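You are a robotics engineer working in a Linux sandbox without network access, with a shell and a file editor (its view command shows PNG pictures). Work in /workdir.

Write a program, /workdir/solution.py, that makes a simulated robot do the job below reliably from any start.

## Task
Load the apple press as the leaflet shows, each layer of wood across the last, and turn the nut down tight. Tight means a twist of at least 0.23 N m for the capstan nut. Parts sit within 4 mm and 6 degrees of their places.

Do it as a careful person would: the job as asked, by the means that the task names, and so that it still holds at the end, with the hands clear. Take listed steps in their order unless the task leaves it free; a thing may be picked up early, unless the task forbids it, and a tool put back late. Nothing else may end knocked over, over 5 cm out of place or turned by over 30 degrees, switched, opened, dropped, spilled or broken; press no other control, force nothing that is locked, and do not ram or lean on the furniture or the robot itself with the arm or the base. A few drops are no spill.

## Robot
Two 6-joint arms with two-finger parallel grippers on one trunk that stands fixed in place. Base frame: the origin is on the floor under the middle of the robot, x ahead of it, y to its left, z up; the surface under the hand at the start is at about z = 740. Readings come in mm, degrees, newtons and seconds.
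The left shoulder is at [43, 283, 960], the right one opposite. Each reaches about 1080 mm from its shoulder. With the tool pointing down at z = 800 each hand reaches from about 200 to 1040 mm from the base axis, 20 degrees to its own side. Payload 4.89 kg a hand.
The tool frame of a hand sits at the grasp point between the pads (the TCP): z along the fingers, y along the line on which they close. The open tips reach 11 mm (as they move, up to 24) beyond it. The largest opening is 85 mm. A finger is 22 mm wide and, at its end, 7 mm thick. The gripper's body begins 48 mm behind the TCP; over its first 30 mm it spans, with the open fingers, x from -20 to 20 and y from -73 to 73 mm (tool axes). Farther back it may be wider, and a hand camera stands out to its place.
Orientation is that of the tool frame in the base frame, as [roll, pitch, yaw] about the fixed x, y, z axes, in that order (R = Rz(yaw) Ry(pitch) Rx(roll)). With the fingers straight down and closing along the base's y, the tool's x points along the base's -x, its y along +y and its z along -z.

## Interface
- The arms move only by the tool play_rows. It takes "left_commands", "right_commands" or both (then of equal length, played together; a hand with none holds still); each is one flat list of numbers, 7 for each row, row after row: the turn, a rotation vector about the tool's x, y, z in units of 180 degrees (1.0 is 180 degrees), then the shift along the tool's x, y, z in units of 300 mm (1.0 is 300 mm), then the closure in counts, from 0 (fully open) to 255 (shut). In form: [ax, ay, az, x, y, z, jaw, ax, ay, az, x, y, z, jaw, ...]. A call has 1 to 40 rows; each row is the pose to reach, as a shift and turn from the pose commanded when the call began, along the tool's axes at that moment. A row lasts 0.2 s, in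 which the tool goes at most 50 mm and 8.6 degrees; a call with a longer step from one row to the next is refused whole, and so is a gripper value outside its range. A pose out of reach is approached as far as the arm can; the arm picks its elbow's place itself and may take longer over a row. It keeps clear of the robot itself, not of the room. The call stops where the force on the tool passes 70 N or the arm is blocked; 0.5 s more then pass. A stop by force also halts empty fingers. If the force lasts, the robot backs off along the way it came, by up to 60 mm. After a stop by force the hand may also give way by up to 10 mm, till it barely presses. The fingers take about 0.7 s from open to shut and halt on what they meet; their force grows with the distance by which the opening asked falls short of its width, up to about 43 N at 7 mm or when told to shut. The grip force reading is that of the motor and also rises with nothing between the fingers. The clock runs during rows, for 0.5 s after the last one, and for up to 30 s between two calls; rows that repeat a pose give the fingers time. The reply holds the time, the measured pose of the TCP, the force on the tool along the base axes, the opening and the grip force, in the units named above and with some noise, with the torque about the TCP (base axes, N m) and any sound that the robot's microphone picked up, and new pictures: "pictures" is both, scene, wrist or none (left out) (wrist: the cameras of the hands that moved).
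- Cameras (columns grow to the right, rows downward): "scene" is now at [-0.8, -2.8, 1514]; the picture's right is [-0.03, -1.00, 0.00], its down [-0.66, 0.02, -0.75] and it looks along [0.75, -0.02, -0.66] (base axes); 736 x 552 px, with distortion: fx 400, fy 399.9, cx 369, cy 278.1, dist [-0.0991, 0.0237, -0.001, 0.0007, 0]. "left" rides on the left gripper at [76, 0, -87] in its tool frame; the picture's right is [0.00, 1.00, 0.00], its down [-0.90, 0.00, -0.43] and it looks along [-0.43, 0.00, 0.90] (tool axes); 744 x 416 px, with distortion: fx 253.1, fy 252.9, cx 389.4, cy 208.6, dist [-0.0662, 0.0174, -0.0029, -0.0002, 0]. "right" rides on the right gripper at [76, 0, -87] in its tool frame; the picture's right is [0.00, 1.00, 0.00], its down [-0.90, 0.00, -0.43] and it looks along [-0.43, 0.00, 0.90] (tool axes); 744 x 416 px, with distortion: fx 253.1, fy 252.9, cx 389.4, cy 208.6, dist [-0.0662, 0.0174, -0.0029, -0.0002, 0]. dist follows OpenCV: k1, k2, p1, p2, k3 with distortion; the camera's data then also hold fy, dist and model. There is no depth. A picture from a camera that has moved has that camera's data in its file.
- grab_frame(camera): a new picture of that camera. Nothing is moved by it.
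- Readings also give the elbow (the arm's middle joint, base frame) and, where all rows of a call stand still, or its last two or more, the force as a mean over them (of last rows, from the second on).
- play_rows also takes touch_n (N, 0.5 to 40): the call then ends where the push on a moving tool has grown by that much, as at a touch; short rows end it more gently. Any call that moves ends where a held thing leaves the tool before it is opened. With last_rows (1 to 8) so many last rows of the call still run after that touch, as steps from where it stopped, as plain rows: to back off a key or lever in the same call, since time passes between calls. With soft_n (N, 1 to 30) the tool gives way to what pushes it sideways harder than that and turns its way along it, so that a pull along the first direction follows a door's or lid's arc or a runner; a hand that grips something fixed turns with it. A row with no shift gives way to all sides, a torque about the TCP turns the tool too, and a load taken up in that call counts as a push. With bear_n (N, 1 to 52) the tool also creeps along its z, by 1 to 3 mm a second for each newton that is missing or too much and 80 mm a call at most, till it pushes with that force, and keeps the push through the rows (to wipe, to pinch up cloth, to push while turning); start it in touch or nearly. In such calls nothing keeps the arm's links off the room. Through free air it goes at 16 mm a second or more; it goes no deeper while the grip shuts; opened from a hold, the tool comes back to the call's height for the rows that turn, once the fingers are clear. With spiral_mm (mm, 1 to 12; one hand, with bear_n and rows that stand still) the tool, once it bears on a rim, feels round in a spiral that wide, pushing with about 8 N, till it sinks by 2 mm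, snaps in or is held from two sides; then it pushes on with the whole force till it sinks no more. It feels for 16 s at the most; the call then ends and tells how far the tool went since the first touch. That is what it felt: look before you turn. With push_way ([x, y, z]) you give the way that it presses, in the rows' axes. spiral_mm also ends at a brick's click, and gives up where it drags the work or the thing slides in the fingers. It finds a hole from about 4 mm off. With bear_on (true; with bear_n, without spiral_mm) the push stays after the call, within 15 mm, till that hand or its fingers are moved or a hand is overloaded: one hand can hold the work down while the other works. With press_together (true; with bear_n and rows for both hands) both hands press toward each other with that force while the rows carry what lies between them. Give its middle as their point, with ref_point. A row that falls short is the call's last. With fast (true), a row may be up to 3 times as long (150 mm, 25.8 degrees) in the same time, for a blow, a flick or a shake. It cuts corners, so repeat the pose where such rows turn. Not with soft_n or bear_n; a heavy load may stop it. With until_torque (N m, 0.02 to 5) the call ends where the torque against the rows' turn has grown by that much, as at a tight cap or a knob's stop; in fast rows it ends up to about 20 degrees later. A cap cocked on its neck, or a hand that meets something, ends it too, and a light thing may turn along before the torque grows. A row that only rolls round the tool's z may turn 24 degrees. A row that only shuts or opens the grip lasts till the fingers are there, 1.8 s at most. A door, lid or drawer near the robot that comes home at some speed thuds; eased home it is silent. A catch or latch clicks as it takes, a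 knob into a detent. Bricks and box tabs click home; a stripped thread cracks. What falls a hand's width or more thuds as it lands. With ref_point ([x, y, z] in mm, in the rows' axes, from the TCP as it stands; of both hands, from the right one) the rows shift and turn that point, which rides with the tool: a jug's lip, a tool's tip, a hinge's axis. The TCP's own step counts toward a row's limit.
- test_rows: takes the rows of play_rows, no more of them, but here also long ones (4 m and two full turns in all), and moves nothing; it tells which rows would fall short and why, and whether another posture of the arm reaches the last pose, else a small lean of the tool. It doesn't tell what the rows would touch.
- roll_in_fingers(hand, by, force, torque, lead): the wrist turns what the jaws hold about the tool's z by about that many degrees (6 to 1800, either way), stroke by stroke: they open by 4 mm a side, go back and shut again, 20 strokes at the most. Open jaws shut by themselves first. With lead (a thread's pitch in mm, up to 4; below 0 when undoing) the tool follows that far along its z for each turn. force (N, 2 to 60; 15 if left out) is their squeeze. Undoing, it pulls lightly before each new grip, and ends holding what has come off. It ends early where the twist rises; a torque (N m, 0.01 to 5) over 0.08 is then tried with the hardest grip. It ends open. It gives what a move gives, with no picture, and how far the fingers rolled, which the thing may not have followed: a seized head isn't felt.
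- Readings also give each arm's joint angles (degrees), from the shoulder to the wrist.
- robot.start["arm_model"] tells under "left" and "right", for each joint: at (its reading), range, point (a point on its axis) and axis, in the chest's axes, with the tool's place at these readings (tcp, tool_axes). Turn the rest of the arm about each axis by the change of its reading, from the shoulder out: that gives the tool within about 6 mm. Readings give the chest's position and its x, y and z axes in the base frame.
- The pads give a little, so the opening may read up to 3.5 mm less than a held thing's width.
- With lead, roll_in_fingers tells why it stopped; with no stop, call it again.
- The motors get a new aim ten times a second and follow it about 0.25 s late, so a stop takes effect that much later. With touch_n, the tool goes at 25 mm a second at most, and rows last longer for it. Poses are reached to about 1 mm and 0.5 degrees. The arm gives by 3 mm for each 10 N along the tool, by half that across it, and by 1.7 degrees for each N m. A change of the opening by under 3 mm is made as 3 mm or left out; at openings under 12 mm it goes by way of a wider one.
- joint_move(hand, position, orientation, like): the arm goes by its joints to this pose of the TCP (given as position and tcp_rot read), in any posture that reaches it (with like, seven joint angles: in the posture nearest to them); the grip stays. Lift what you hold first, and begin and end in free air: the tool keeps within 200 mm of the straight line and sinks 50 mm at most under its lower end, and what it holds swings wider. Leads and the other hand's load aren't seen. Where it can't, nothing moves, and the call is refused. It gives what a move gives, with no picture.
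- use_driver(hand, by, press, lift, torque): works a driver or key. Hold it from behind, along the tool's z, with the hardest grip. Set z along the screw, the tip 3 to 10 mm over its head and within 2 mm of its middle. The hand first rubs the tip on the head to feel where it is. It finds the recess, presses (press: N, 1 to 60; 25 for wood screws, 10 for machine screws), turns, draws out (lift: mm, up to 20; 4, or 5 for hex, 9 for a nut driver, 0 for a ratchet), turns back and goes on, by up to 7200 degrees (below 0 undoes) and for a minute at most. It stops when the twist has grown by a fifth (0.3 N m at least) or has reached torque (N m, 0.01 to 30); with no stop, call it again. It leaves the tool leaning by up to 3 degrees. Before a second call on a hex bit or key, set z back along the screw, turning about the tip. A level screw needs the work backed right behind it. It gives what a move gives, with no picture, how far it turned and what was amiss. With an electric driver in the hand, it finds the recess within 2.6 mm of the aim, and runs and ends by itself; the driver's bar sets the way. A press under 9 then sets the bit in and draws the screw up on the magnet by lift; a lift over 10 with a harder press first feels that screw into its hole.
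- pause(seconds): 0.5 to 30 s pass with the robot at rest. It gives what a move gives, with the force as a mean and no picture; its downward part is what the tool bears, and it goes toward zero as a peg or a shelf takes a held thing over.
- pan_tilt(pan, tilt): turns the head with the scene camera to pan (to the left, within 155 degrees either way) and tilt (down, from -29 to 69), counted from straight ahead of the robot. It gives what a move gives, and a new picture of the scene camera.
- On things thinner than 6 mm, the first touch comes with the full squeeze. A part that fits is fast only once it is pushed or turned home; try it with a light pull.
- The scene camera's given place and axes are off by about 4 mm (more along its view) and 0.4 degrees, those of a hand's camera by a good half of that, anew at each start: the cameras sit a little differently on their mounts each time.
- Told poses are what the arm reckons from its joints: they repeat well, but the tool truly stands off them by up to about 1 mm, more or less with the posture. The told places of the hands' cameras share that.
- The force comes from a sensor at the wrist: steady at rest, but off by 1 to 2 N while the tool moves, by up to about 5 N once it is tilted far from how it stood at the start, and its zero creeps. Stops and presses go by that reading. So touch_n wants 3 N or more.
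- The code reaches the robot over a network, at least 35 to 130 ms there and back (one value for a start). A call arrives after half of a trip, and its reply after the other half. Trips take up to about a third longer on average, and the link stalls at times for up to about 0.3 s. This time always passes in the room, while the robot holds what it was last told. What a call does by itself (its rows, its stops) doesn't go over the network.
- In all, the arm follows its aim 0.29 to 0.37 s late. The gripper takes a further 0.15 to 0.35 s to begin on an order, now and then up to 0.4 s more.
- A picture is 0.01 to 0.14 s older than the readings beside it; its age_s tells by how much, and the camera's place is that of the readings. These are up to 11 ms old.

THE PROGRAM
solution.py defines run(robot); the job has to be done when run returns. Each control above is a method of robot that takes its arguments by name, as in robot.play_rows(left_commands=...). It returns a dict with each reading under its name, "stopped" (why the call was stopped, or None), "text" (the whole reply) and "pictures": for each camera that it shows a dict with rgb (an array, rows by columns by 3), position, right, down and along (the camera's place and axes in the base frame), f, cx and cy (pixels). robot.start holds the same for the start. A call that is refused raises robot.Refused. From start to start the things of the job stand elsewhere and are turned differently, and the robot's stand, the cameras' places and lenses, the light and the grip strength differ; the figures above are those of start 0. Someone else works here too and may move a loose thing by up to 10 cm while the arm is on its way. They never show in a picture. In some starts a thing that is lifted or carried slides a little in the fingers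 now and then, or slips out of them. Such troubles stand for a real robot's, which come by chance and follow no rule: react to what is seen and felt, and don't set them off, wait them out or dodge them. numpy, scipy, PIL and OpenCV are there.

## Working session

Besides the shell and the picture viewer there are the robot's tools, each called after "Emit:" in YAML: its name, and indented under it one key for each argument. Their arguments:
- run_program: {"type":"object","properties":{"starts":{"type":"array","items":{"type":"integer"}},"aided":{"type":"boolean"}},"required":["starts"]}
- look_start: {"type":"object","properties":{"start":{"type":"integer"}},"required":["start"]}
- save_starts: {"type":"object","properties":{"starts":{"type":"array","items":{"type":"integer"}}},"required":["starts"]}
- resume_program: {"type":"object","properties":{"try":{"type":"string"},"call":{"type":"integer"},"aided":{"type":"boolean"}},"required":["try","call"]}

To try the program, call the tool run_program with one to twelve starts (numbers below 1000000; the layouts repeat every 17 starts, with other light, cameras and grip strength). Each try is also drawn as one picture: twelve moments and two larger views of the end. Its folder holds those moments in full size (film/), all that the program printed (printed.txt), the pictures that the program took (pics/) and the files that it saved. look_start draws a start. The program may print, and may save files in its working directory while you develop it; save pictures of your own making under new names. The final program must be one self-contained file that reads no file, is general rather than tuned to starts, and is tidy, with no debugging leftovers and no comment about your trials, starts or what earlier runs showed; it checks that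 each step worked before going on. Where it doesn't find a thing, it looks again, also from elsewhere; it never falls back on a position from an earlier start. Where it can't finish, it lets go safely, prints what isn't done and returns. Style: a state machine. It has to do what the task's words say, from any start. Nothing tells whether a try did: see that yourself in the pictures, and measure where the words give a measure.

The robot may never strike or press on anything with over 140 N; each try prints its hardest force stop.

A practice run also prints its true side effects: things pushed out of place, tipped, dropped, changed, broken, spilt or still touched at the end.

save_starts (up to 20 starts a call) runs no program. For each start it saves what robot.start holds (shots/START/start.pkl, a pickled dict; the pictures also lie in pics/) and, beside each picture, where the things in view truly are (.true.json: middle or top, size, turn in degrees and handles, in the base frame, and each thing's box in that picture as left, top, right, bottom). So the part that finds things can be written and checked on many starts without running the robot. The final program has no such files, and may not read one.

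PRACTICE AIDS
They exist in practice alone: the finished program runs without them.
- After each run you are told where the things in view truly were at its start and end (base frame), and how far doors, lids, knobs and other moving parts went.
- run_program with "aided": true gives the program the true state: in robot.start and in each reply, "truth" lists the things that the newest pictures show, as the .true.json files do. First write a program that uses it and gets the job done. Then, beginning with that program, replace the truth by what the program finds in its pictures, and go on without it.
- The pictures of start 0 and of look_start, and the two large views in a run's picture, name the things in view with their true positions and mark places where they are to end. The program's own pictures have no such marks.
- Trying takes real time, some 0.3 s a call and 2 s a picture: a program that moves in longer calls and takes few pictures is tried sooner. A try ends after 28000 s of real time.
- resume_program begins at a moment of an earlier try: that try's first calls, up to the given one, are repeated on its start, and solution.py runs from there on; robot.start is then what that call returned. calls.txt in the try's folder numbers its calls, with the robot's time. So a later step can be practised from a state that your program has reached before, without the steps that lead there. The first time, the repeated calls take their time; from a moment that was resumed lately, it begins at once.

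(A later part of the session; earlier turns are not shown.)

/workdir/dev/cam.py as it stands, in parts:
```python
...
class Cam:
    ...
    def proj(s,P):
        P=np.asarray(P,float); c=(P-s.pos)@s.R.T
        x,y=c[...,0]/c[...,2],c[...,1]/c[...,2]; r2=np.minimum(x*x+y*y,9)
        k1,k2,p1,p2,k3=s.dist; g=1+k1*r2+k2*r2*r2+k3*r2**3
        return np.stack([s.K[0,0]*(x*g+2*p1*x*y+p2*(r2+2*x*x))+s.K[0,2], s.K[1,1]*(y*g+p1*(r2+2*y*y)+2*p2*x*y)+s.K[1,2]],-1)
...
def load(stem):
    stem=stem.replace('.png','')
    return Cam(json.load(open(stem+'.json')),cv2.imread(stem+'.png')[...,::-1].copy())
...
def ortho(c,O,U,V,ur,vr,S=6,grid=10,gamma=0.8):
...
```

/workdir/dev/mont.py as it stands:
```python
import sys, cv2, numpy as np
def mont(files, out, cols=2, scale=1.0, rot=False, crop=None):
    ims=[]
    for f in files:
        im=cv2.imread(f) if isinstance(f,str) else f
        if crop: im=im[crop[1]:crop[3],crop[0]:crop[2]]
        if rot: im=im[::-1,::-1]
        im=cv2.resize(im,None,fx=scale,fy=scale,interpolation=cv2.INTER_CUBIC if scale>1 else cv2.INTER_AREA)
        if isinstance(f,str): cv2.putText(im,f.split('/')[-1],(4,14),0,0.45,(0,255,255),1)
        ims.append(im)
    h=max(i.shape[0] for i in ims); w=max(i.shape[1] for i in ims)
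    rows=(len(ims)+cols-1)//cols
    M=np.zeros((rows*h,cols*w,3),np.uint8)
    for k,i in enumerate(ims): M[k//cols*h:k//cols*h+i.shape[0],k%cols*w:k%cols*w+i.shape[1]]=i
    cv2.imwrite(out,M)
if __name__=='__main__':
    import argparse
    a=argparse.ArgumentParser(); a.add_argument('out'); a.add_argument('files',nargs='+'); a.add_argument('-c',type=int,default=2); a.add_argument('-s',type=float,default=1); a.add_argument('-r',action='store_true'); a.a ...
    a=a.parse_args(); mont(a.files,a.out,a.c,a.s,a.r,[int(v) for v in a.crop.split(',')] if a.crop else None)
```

View /workdir/w/a.png

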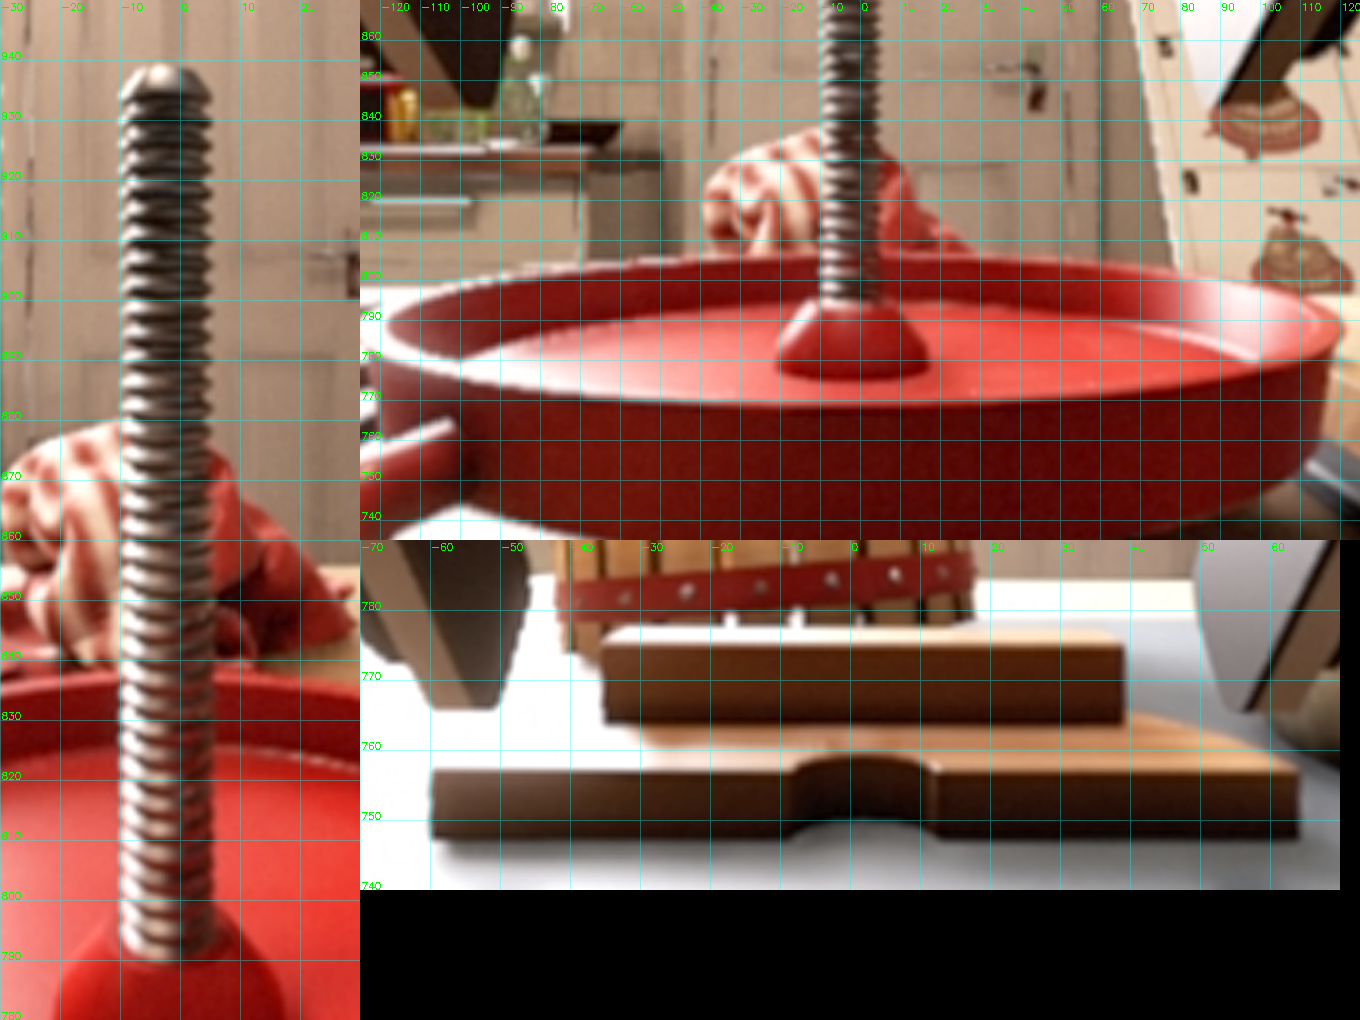

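Emit:
run_program:
  starts: [4]
  aided: true

```text
start 4: the program ran to its end; ended at 26 s after 14 calls; force stops 0; side effects: none; picture: runs/006_start4/film.png
truly, at the start (base frame, mm): apple press pan middle [602.0, -36.0, 840.0], turned -82.0 degrees; slatted cage middle [738.0, 366.0, 791.0], turned -79.0 degrees; pomace bag middle [553.0, 188.0, 766.0], turned -90.0 degrees; pomace bag middle [705.0, -390.0, 766.0], turned -90.0 degrees; half-moon board middle [538.0, 332.0, 763.0], turned -90.0 degrees; press block middle [794.0, -194.0, 751.0], turned -1.0 degrees; half-moon board middle [743.0, 161.0, 763.0], turned -12.0 degrees; press block middle [710.0, -270.0, 761.0], turned -90.0 degrees; cross beam middle [605.0, -250.0, 760.0], turned -90.0 degrees; iron washer middle [522.0, -448.0, 753.0], turned -48.0 degrees; capstan nut middle [516.0, -309.0, 765.0], turned 47.0 degrees; block board middle [630.0, -320.0, 749.0], turned -90.0 degrees; cage board middle [630.0, 260.0, 745.0], turned -90.0 degrees; apple press leaflet middle [930.0, -410.0, 873.0], turned -90.0 degrees
truly, at the end (base frame, mm): apple press pan middle [602.0, -36.0, 840.0], turned -82.0 degrees; slatted cage middle [738.0, 366.0, 791.0], turned -79.0 degrees; pomace bag middle [553.0, 188.0, 766.0], turned -90.0 degrees; pomace bag middle [705.0, -390.0, 766.0], turned -90.0 degrees; half-moon board middle [538.0, 332.0, 763.0], turned -90.0 degrees; press block middle [794.0, -194.0, 751.0], turned -1.0 degrees; half-moon board middle [743.0, 161.0, 763.0], turned -12.0 degrees; press block middle [710.0, -270.0, 761.0], turned -90.0 degrees; cross beam middle [605.0, -250.0, 760.0], turned -90.0 degrees; iron washer middle [522.0, -448.0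, 753.0], turned -48.0 degrees; capstan nut middle [516.0, -309.0, 765.0], turned 47.0 degrees; block board middle [630.0, -320.0, 749.0], turned -90.0 degrees
right to [ 600. -120. 1100.] at [ 600.  -119.4 1100.2] [-180.0, 0.0, -180.0] F [0.5, 0.1, -0.4] T [-0.01, 0.05, 0.01] w 85.3 0.0 stop None t 1.7
left to [ 600.   80. 1200.] at [ 600.4   80.1 1200.4] [179.5, 64.4, 89.7] F [1.1, -0.1, 0.2] T [0.07, 0.07, -0.14] w 85.3 0.1 stop None t 5.5
right to [ 600. -120. 1100.] at [ 600.1 -119.9 1100.2] [-180.0, 0.0, 179.9] F [0.1, 0.5, -0.3] T [-0.08, 0.0, -0.01] w 85.3 0.0 stop None t 7.5
right to [ 600. -120. 1100.] at [ 600.  -119.9 1100.2] [-180.0, 0.0, 179.9] F [0.1, 0.3, -0.5] T [-0.05, 0.0, -0.01] w 42.9 0.2 stop None t 10.2
right to [ 600. -120. 1100.] at [ 600.1 -119.9 1100.2] [-180.0, 0.0, 179.9] F [0.0, 0.2, -0.5] T [-0.03, -0.01, -0.01] w 16.1 0.0 stop None t 13.0
right to [ 600. -120. 1100.] at [ 600.  -119.9 1100.2] [-180.0, 0.0, 179.9] F [0.3, 0.4, -0.4] T [-0.06, 0.03, -0.01] w 0.0 35.1 stop None t 15.7
right to [ 600. -120. 1100.] at [ 599.9 -119.8 1100.3] [179.9, 0.0, -90.1] F [0.2, 0.6, 0.0] T [-0.1, 0.03, 0.0] w 0.0 35.1 stop None t 19.4
right to [ 600. -120. 1100.] at [ 599.8 -119.7 1099.9] [-179.9, 0.1, 90.0] F [0.5, 0.5, 0.2] T [-0.08, 0.04, 0.0] w 42.9 0.1 stop None t 25.4
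t: 25.4
left_position: [600.4, 80.3, 1200.2]
left_tcp_rot: [179.6, 64.4, 89.8]
left_wrist_force: [0.8, -0.2, -0.1]
left_mean force: [0.84, -0.32, 0.06]
left_torque: [0.03, 0.05, -0.1]
left_grip_width: 85.3
left_gripper_force: 0.0
left_joint angles: [-1.3, 6.9, 0.0, 93.8, 98.5, 25.6, -92.7]
left_elbow: [111.9, 414.0, 1381.9]
right_position: [599.8, -119.7, 1099.9]
right_tcp_rot: [-179.9, 0.1, 90.0]
right_wrist_force: [0.5, 0.5, 0.2]
right_mean force: [0.47, 0.58, 0.19]
right_torque: [-0.08, 0.04, 0.0]
right_grip_width: 42.9
right_gripper_force: 0.1
right_joint angles: [16.6, 15.3, 0.0, 78.7, 93.9, 90.1, 106.6]
right_elbow: [166.0, -381.1, 1369.9]
right joints allow a turn about the tool's z of: [60.0, -280.0]
chest position: [0.0, 0.1, 960.0]
chest axes: [[1.0, 0.0, 0.0], [0.0, 1.0, 0.0], [0.0, 0.0, 1.0]]
head pan, tilt: [0.0, 48.2]
```

```bash
cd /workdir; ls runs/006_start4/pics/*.png | xargs -n1 basename | tr '\n' ' '; python3 - <<'E'
import sys,glob; sys.path.insert(0,'dev')
from cam import *; from mont import mont
D='runs/006_start4/pics/'
L=sorted(glob.glob(D+'*_left.png'))[1:]
ims=[ortho(load(f),[600,-120,1100],[-1,0,0],[0,0,1],(-110,130),(-40,170),2.1,20,0.45) for f in (L[0],L[4],L[5])]
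R=sorted(glob.glob(D+'*_right.png'))[1:]
ims2=[cv2.resize((255*(cv2.imread(f)/255.)**0.5).astype(np.uint8),None,fx=0.677,fy=0.677) for f in R[1:4]]
cv2.imwrite('w/a.png',np.vstack([np.hstack(ims),np.hstack(ims2)]))
E
```

```text
000_left.png 000_right.png 000_scene.png 004_right.png 005_left.png 006_right.png 007_left.png 008_right.png 010_left.png 011_right.png 012_left.png 013_scene.png 014_left.png 015_scene.png 016_left.png 
```

View /workdir/w/a.png

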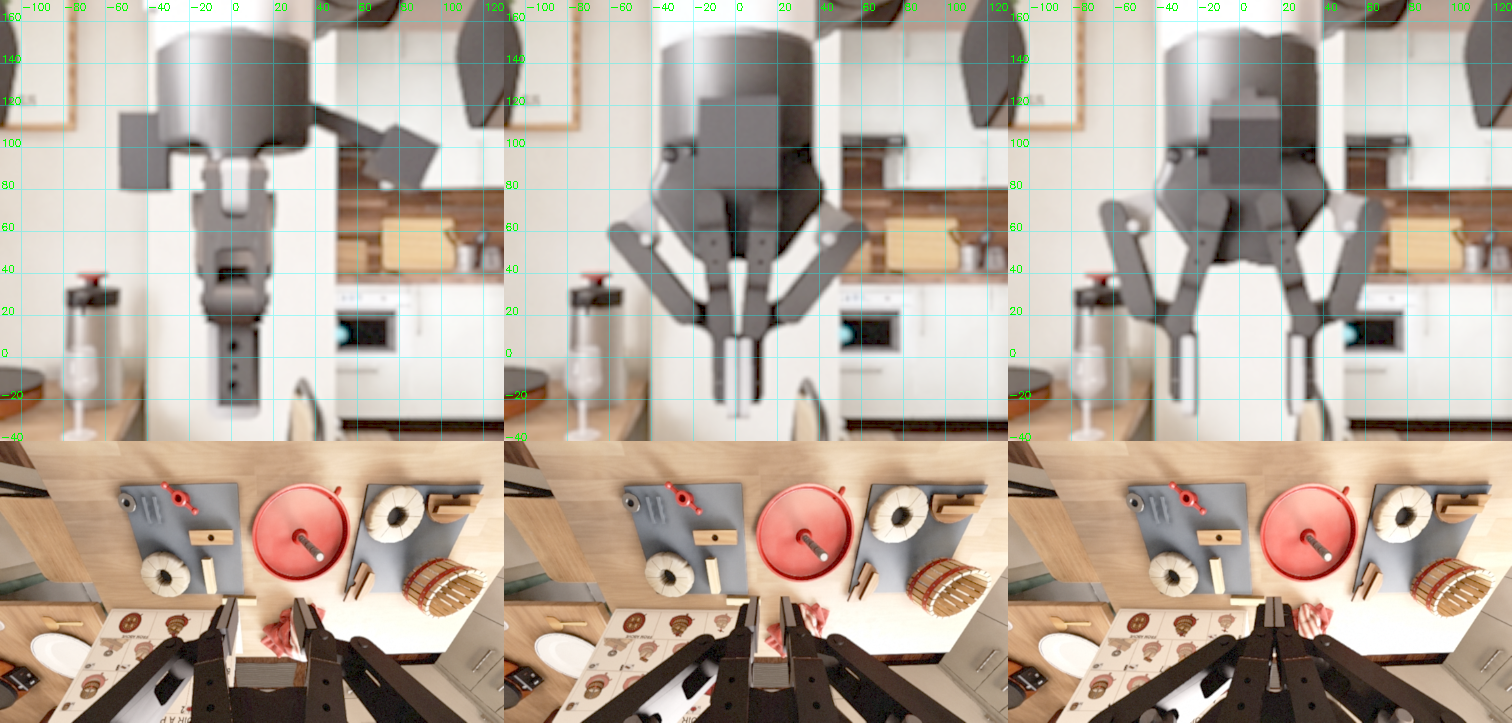

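```bash
cd /workdir; python3 - <<'E'
import sys,glob; sys.path.insert(0,'dev')
from cam import *; from mont import mont
D='runs/005_start4/pics/'
U,V=[0,-1,0],[1,0,0]
ims=[ortho(load(D+'029_left'),[553,188,782],U,V,(-70,70),(-70,70),3.6),
ortho(load(D+'025_left'),[538,332,760],U,V,(-70,70),(-70,70),3.6),
ortho(load(D+'025_left'),[538,332,776],U,V,(-70,70),(-70,70),3.6),
ortho(load(D+'005_right'),[516,-309,780],U,V,(-50,50),(-50,50),5.04),
ortho(load(D+'006_right'),[605,-250,770],U,V,(-56,56),(-56,56),4.5),
ortho(load(D+'002_right'),[522,-448,757],U,V,(-30,70),(-50,50),5.04)]
mont(ims,'w/a.png',3)
c=load(D+'021_right')
z=np.arange(810,930,0.1)
for y in (-5,0,5,9):
    uv=c.proj(np.c_[np.full(len(z),602-5),np.full(len(z),-36+y),z]).astype(np.float32)
    s=cv2.remap(c.rgb.mean(2).astype(np.float32),uv[:,0][None],uv[:,1][None],cv2.INTER_CUBIC)[0]
    s=(s-s.mean())*np.hanning(len(s)); F=np.abs(np.fft.rfft(s,65536)); f=np.fft.rfftfreq(65536,0.1); F[f<0.15]=0
    print('pitch',1/f[F.argmax()])
E
```

```text
pitch 3.805807200929152
pitch 2.007228177641654
pitch 4.000976800976801
pitch 3.8687131050767416
```

View /workdir/w/a.png

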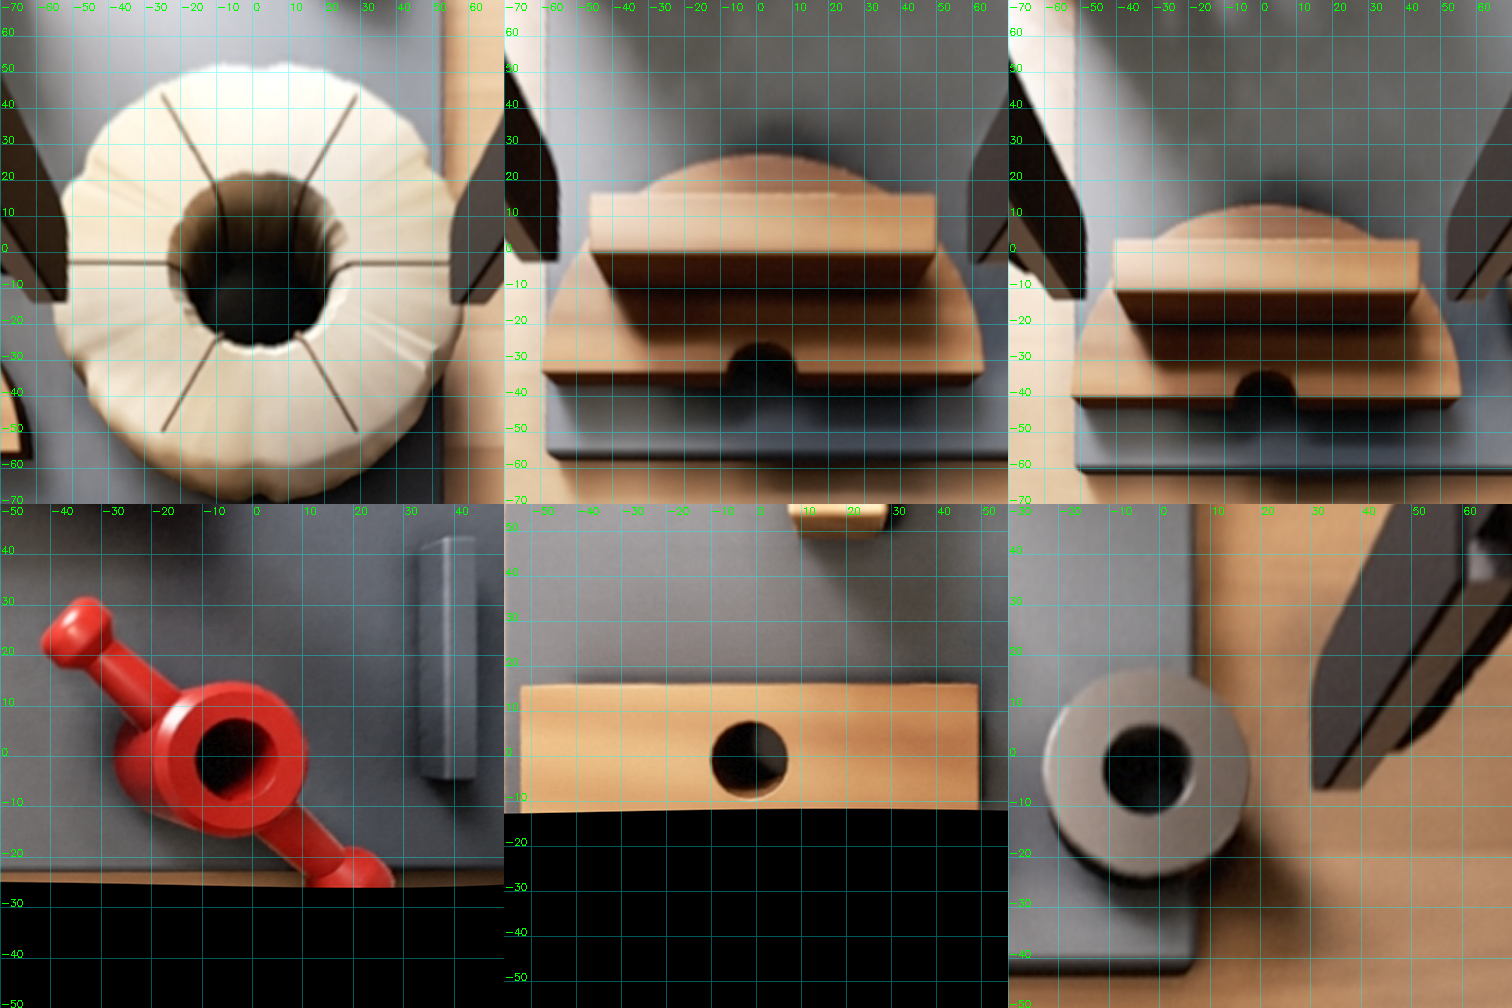

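```bash
cd /workdir
cat > dev/base1.py <<'E'
import numpy as np, cv2, pickle, math
from scipy.spatial.transform import Rotation as Rot
UP=np.array([0,0,1.])
def rpy(r): return Rot.from_euler('xyz', r, degrees=True).as_matrix()
def rz(a): return Rot.from_euler('z', a, degrees=True).as_matrix()
def ry(a): return Rot.from_euler('y', a, degrees=True).as_matrix()
def rx(a): return Rot.from_euler('x', a, degrees=True).as_matrix()
DOWN = np.diag([-1., 1., -1.])
def down(yaw=0, pitch=0, roll=0): return rz(yaw) @ ry(-pitch) @ rx(roll) @ DOWN
def tip(w): return math.sqrt(57.5**2-(w/2-5.7)**2)-33.0
def V(*a): return np.array(a,float)
class Arm:
    def __init__(s, robot, side):
        s.r, s.side = robot, side
        s.read(robot.start); s.jaw = 0 if s.w>80 else 255
    def read(s,r):
        s.last=r; s.p=np.array(r[s.side+'_position'],float); s.R=rpy(r[s.side+'_tcp_rot']); s.w=r[s.side+'_grip_width']; s.F=np.array(r[s.side+'_wrist_force'])
    def say(s,tag,r):
        n=s.side
        print(n[0],tag,'at',s.p,r[n+'_tcp_rot'],'F',r.get(n+'_mean force',r[n+'_wrist_force']),'T',r[n+'_torque'],'w',s.w,r[n+'_gripper_force'],'t',r['t'],*( [l for l in r['text'].split('\n') if not l.startswith(('t:','left_','right_','chest','head','left joints','right joints'))]))
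    def move(s, p=None, R=None, step=40, dstep=8, w=None, hold=1, tag='', **kw):
        p = s.p if p is None else np.array(p, float); R = s.R if R is None else R
        if w is not None: s.jaw = float(np.clip(255*(1-w/85.3),0,255))
        rv = Rot.from_matrix(s.R.T @ R).as_rotvec(); d=s.R.T@(p-s.p)
        n = max(1, math.ceil(max(np.linalg.norm(d) / step, np.degrees(np.linalg.norm(rv)) / dstep)))
        n=min(n,40-hold)
        rows=[]
        for k in list(range(1,n+1))+[n]*hold: rows+=list(rv*k/n/math.pi)+list(d*k/n/300)+[s.jaw]
        r = s.r.play_rows(**{s.side + '_commands': [float(v) for v in rows]}, pictures=kw.pop('pictures','none'), **kw)
        s.read(r); s.say(tag+' to '+str(np.round(p,1)),r)
        return r
def things(r,name): return [t for t in r['truth']['things'] if t['name']==name] if isinstance(r['truth'],dict) else [t for t in r['truth'] if t['name']==name]
def show(r,*names):
    for n in names:
        for t in things(r,n): print('   TRUE',n,t['centre'],'yaw',t['yaw'],'tilt',t['tilt'],t['foot_top_z'])
E
cat dev/base1.py > solution.py; cat >> solution.py <<'E'

def run(robot):
    R = Arm(robot, 'right'); L = Arm(robot, 'left')
    pan=V(773,-162,0); bag=V(653,38,783)
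    R.move([773,-480,1000],down(90,60)); R.move([773,-420,900],down(90,60))
    th=18; e=V(0,1,0); Rt=down(0,0,-th); z=Rt[:,2]; print(z)
    M=bag+e*41-UP*19; G=M-z*tip(44)
    L.move(G-z*70,Rt,w=60,pictures='wrist')
    r=L.move(G,step=10,touch_n=6,pictures='both'); show(r,'pomace bag')
    r=L.move(w=0,hold=3,pictures='both'); show(r,'pomace bag')
    off=L.p-bag
    r=L.move(L.p+UP*30,step=10,hold=3,pictures='both'); show(r,'pomace bag')
    L.move(bag+off+UP*215)
    r=L.move(pan+off+e*8+UP*1000,hold=3,pictures='both'); show(r,'pomace bag')
    show(robot.grab_frame(camera='right'),'pomace bag')
    r=L.move(pan+off+e*8+UP*900,step=5,touch_n=5,pictures='both'); show(r,'pomace bag')
    show(robot.grab_frame(camera='right'),'pomace bag')
    r=L.move(pan+off+e*8+UP*805,step=5,touch_n=5,pictures='both'); show(r,'pomace bag')
    show(robot.grab_frame(camera='right'),'pomace bag')
    r=L.move(w=52,hold=3,pictures='both'); show(r,'pomace bag')
    show(robot.grab_frame(camera='right'),'pomace bag')
    r=L.move(L.p-z*60,step=10,pictures='both'); show(r,'pomace bag')
E
```

```text
(no output)
```

Emit:
run_program:
  starts: [2]
  aided: true

```text
start 2: the program ran to its end; ended at 34 s after 16 calls; force stops 0; side effects: none; picture: runs/007_start2/film.png
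truly, at the start (base frame, mm): apple press pan middle [773.0, -162.0, 840.0], turned -93.0 degrees; slatted cage middle [776.0, 223.0, 792.0], turned 9.0 degrees; pomace bag middle [653.0, 38.0, 766.0], turned -90.0 degrees; pomace bag middle [807.0, -570.0, 766.0], turned 23.0 degrees; half-moon board middle [617.0, 183.0, 763.0], turned -86.0 degrees; press block middle [810.0, -360.0, 761.0], turned -90.0 degrees; half-moon board middle [806.0, 19.0, 763.0], turned 180.0 degrees; press block middle [810.0, -420.0, 761.0], turned -90.0 degrees; cross beam middle [649.0, -365.0, 760.0], turned -72.0 degrees; iron washer middle [642.0, -464.0, 753.0], turned -159.0 degrees; capstan nut middle [545.0, -553.0, 755.0], turned -126.0 degrees; cage board middle [730.0, 110.0, 745.0], turned -90.0 degrees; block board middle [730.0, -470.0, 749.0], turned -90.0 degrees
truly, at the end (base frame, mm): apple press pan middle [773.0, -162.0, 840.0], turned -93.0 degrees; slatted cage middle [776.0, 223.0, 792.0], turned 9.0 degrees; pomace bag middle [773.0, -160.0, 796.0], turned -92.0 degrees; pomace bag middle [807.0, -570.0, 766.0], turned 23.0 degrees; half-moon board middle [617.0, 183.0, 763.0], turned -86.0 degrees; press block middle [810.0, -360.0, 761.0], turned -90.0 degrees; half-moon board middle [806.0, 19.0, 763.0], turned 180.0 degrees; press block middle [810.0, -420.0, 761.0], turned -90.0 degrees; cross beam middle [649.0, -365.0, 760.0], turned -72.0 degrees; iron washer middle [642.0, -464.0, 753.0], turned -159.0 degrees; capstan nut middle [545.0, -553.0, 755.0], turned -126.0 degrees; block board middle [730.0, -470.0, 749.0], turned -90.0 degrees; cage board middle [730.0, 110.0, 745.0], turned -90.0 degrees; small red t-shirt middle [1011.0,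 -171.0, 772.0], its own corners (two of the hem, then the upper outer ends) [[926.0, -185.0, 742.0], [1003.0, -167.0, 741.0], [1059.0, -269.0, 741.0], [954.0, -97.0, 741.0]], the middle of its top edge [1101.0, -198.0, 742.0], 21% lying open; apple press leaflet middle [1030.0, -541.0, 873.0], turned -91.0 degrees
1] T [0.17, -0.11, -0.03] w 48.4 26.6 t 15.2
   TRUE pomace bag [653.0, 39.0, 795.0] yaw -90.0 tilt 0 [779.0, 812.0]
   TRUE pomace bag [807.0, -570.0, 766.0] yaw 23.0 tilt 0 [750.0, 783.0]
l  to [ 652.5   85.5 1001.1] at [ 653.1   85.6 1001.1] [-162.0, 0.0, 179.9] F [-0.3, 0.0, -2.4] T [0.15, -0.06, -0.02] w 48.4 26.3 t 17.2
l  to [ 772.5 -106.5 1003.1] at [ 772.2 -106.3 1002.5] [-162.0, 0.0, 179.9] F [-0.47, -0.18, -1.84] T [0.16, -0.14, 0.01] w 48.4 27.1 t 19.7
   TRUE pomace bag [773.0, -153.0, 983.0] yaw -90.0 tilt 0 [966.0, 1000.0]
   TRUE pomace bag [807.0, -570.0, 766.0] yaw 23.0 tilt 0 [750.0, 783.0]
   TRUE pomace bag [773.0, -153.0, 983.0] yaw -90.0 tilt 0 [966.0, 999.0]
   TRUE pomace bag [807.0, -570.0, 766.0] yaw 23.0 tilt 0 [750.0, 783.0]
l  to [ 772.5 -106.5  903.1] at [ 773.  -107.1  903.1] [-162.0, 0.0, 179.9] F [-0.8, 0.0, -1.9] T [0.17, -0.12, 0.01] w 48.4 26.7 t 24.8
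   TRUE pomace bag [773.0, -153.0, 883.0] yaw -90.0 tilt 0 [867.0, 900.0]
   TRUE pomace bag [807.0, -570.0, 766.0] yaw 23.0 tilt 0 [750.0, 783.0]
   TRUE pomace bag [773.0, -153.0, 883.0] yaw -90.0 tilt 0 [867.0, 900.0]
   TRUE pomace bag [807.0, -570.0, 766.0] yaw 23.0 tilt 0 [750.0, 783.0]
l  to [ 772.5 -106.5  808.1] at [ 772.8 -107.2  823.9] [-161.5, 0.1, 179.7] F [-1.0, -1.1, -1.4] T [0.05, -0.12, 0.01] w 48.4 25.1 t 29.4 stopped in row 19 (left hand): the force on the tool changed by as much as was asked; the commanded pose now lies on the row's line, as far along as the tool got
   TRUE pomace bag [773.0, -154.0, 805.0] yaw -90.0 tilt 1 [787.0, 823.0]
   TRUE pomace bag [807.0, -570.0, 766.0] yaw 23.0 tilt 0 [750.0, 783.0]
   TRUE pomace bag [773.0, -154.0, 805.0] yaw -90.0 tilt 1 [787.0, 823.0]
   TRUE pomace bag [807.0, -570.0, 766.0] yaw 23.0 tilt 0 [750.0, 783.0]
l  to [ 772.8 -107.2  823.9] at [ 772.5 -106.4  824.9] [-161.9, 0.0, 179.8] F [-0.3, -1.26, -0.7] T [0.06, -0.08, -0.02] w 51.6 0.0 t 31.5
   TRUE pomace bag [773.0, -160.0, 796.0] yaw -92.0 tilt 0 [780.0, 813.0]
   TRUE pomace bag [807.0, -570.0, 766.0] yaw 23.0 tilt 0 [750.0, 783.0]
   TRUE pomace bag [773.0, -160.0, 796.0] yaw -92.0 tilt 0 [780.0, 813.0]
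   TRUE pomace bag [807.0, -570.0, 766.0] yaw 23.0 tilt 0 [750.0, 783.0]
l  to [772.5 -87.9 882. ] at [772.5 -88.5 881.4] [-161.9, 0.0, 179.8] F [-0.2, -0.2, 0.4] T [0.01, -0.05, -0.03] w 51.6 0.1 t 33.7
   TRUE pomace bag [773.0, -160.0, 796.0] yaw -92.0 tilt 0 [780.0, 813.0]
   TRUE pomace bag [807.0, -570.0, 766.0] yaw 23.0 tilt 0 [750.0, 783.0]
```

```bash
cd /workdir; grep -v TRUE runs/007_start2/printed.txt | head -8 | cut -c1-260; ls runs/007_start2/pics/*.png | xargs -n1 basename | tr '\n' ' '; R=($(ls runs/007_start2/pics/*_right.png)); L=($(ls runs/007_start2/pics/*_left.png)); python3 dev/mont.py w/a.png ${R[1]} ${R[3]} ${R[4]} ${L[2]} ${L[5]} ${L[7]} -c 3 -s 1.1 --crop 160,0,620,416
```

```text
r  to [ 773. -480. 1000.] at [ 772.7 -479.7 1000.1] [-179.7, 59.9, -89.8] F [-0.4, 0.5, 0.0] T [0.0, -0.01, -0.04] w 85.2 0.0 t 3.7
r  to [ 773. -420.  900.] at [ 772.4 -419.6  900.3] [-179.9, 60.1, -89.9] F [-0.8, -0.4, 0.2] T [0.06, -0.02, -0.08] w 85.2 0.1 t 5.2
[ 0.         -0.30901699 -0.95105652]
l  to [653.  107.5 851.6] at [653.  107.1 851.5] [-162.2, 0.1, 179.9] F [-0.9, -0.5, 0.9] T [0.11, -0.13, 0.02] w 60.4 0.0 t 7.2
l  to [653.   85.8 785.1] at [652.5  85.7 785.3] [-162.2, 0.1, 179.9] F [-0.5, 0.3, 1.5] T [0.02, -0.09, 0.02] w 60.4 0.0 t 10.9
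l  to [652.5  85.7 785.3] at [652.5  85.5 786.1] [-162.0, 0.1, 179.8] F [-0.8, -1.74, 3.22] T [0.21, 0.02, 0.02] w 48.8 26.4 t 13.1
l  to [652.5  85.5 816.1] at [652.4  86.1 815.4] [-162.0, 0.0, 179.9] F [-0.7, -0.04, -2.41] T [0.17, -0.11, -0.03] w 48.4 26.6 t 15.2
l  to [ 652.5   85.5 1001.1] at [ 653.1   85.6 1001.1] [-162.0, 0.0, 179.9] F [-0.3, 0.0, -2.4] T [0.15, -0.06, -0.02] w 48.4 26.3 t 17.2
000_left.png 000_right.png 000_scene.png 004_left.png 005_left.png 005_scene.png 006_left.png 006_scene.png 007_left.png 007_scene.png 009_left.png 009_scene.png 010_right.png 011_left.png 011_scene.png 012_right.png 013_left.png 013_scene.png 014_right.png 015_left.png 015_scene.png 016_right.png 017_left.png 017_scene.png 
```

View /workdir/w/a.png

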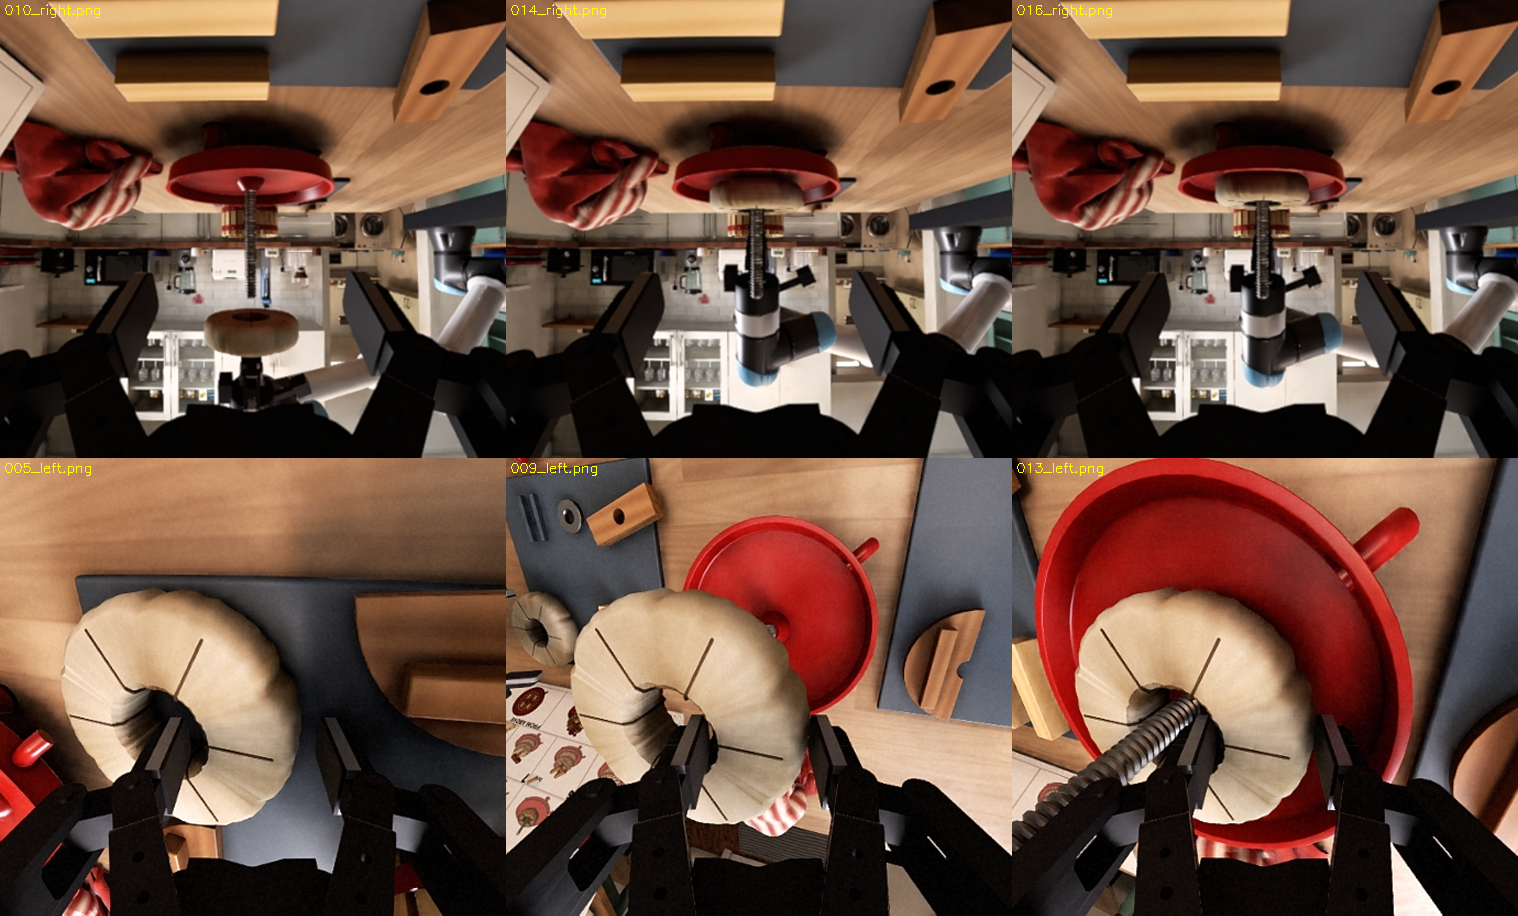

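```bash
cd /workdir
cat dev/base1.py > solution.py; cat >> solution.py <<'E'
def both(robot,L,R,tl,tr,w=85.3,pictures='wrist',hold=2):
    n=1;ds=[]
    for a,(p,Rt) in ((L,tl),(R,tr)):
        rv=Rot.from_matrix(a.R.T@Rt).as_rotvec(); d=a.R.T@(np.array(p)-a.p); ds.append((rv,d))
        n=max(n,math.ceil(max(np.linalg.norm(d)/45,np.degrees(np.linalg.norm(rv))/8)))
    cm=[[float(v) for k in list(range(1,n+1))+[n]*hold for v in list(rv*k/n/math.pi)+list(d*k/n/300)+[255*(1-w/85.3)]] for rv,d in ds]
    r=robot.play_rows(left_commands=cm[0],right_commands=cm[1],pictures=pictures); L.read(r);R.read(r)
    if np.linalg.norm(L.p-tl[0])>3 or np.linalg.norm(R.p-tr[0])>3 or r['stopped']: L.say('',r);R.say('',r)
    return r
def run(robot):
    R = Arm(robot, 'right'); L = Arm(robot, 'left')
    both(robot,L,R,(L.p*[1,1,0]+[0,0,1130],down()),(R.p*[1,1,0]+[0,0,1130],down()),pictures='none',hold=0)
    both(robot,L,R,([400,560,1150],down()),([400,-560,1150],down()),pictures='none')
    robot.pan_tilt(pan=-3,tilt=42)
    for x,y,pitch in ((520,400,0),(520,170,0),(680,170,0),(680,400,0),(830,400,10),(830,170,10)):
        both(robot,L,R,([x,y-40,1050],down(0,pitch)),([x,-y-40,1050],down(0,pitch)))
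    both(robot,L,R,([450,170,1050],down()),([450,-170,1050],down()),w=30)
E
```

```text
(no output)
```

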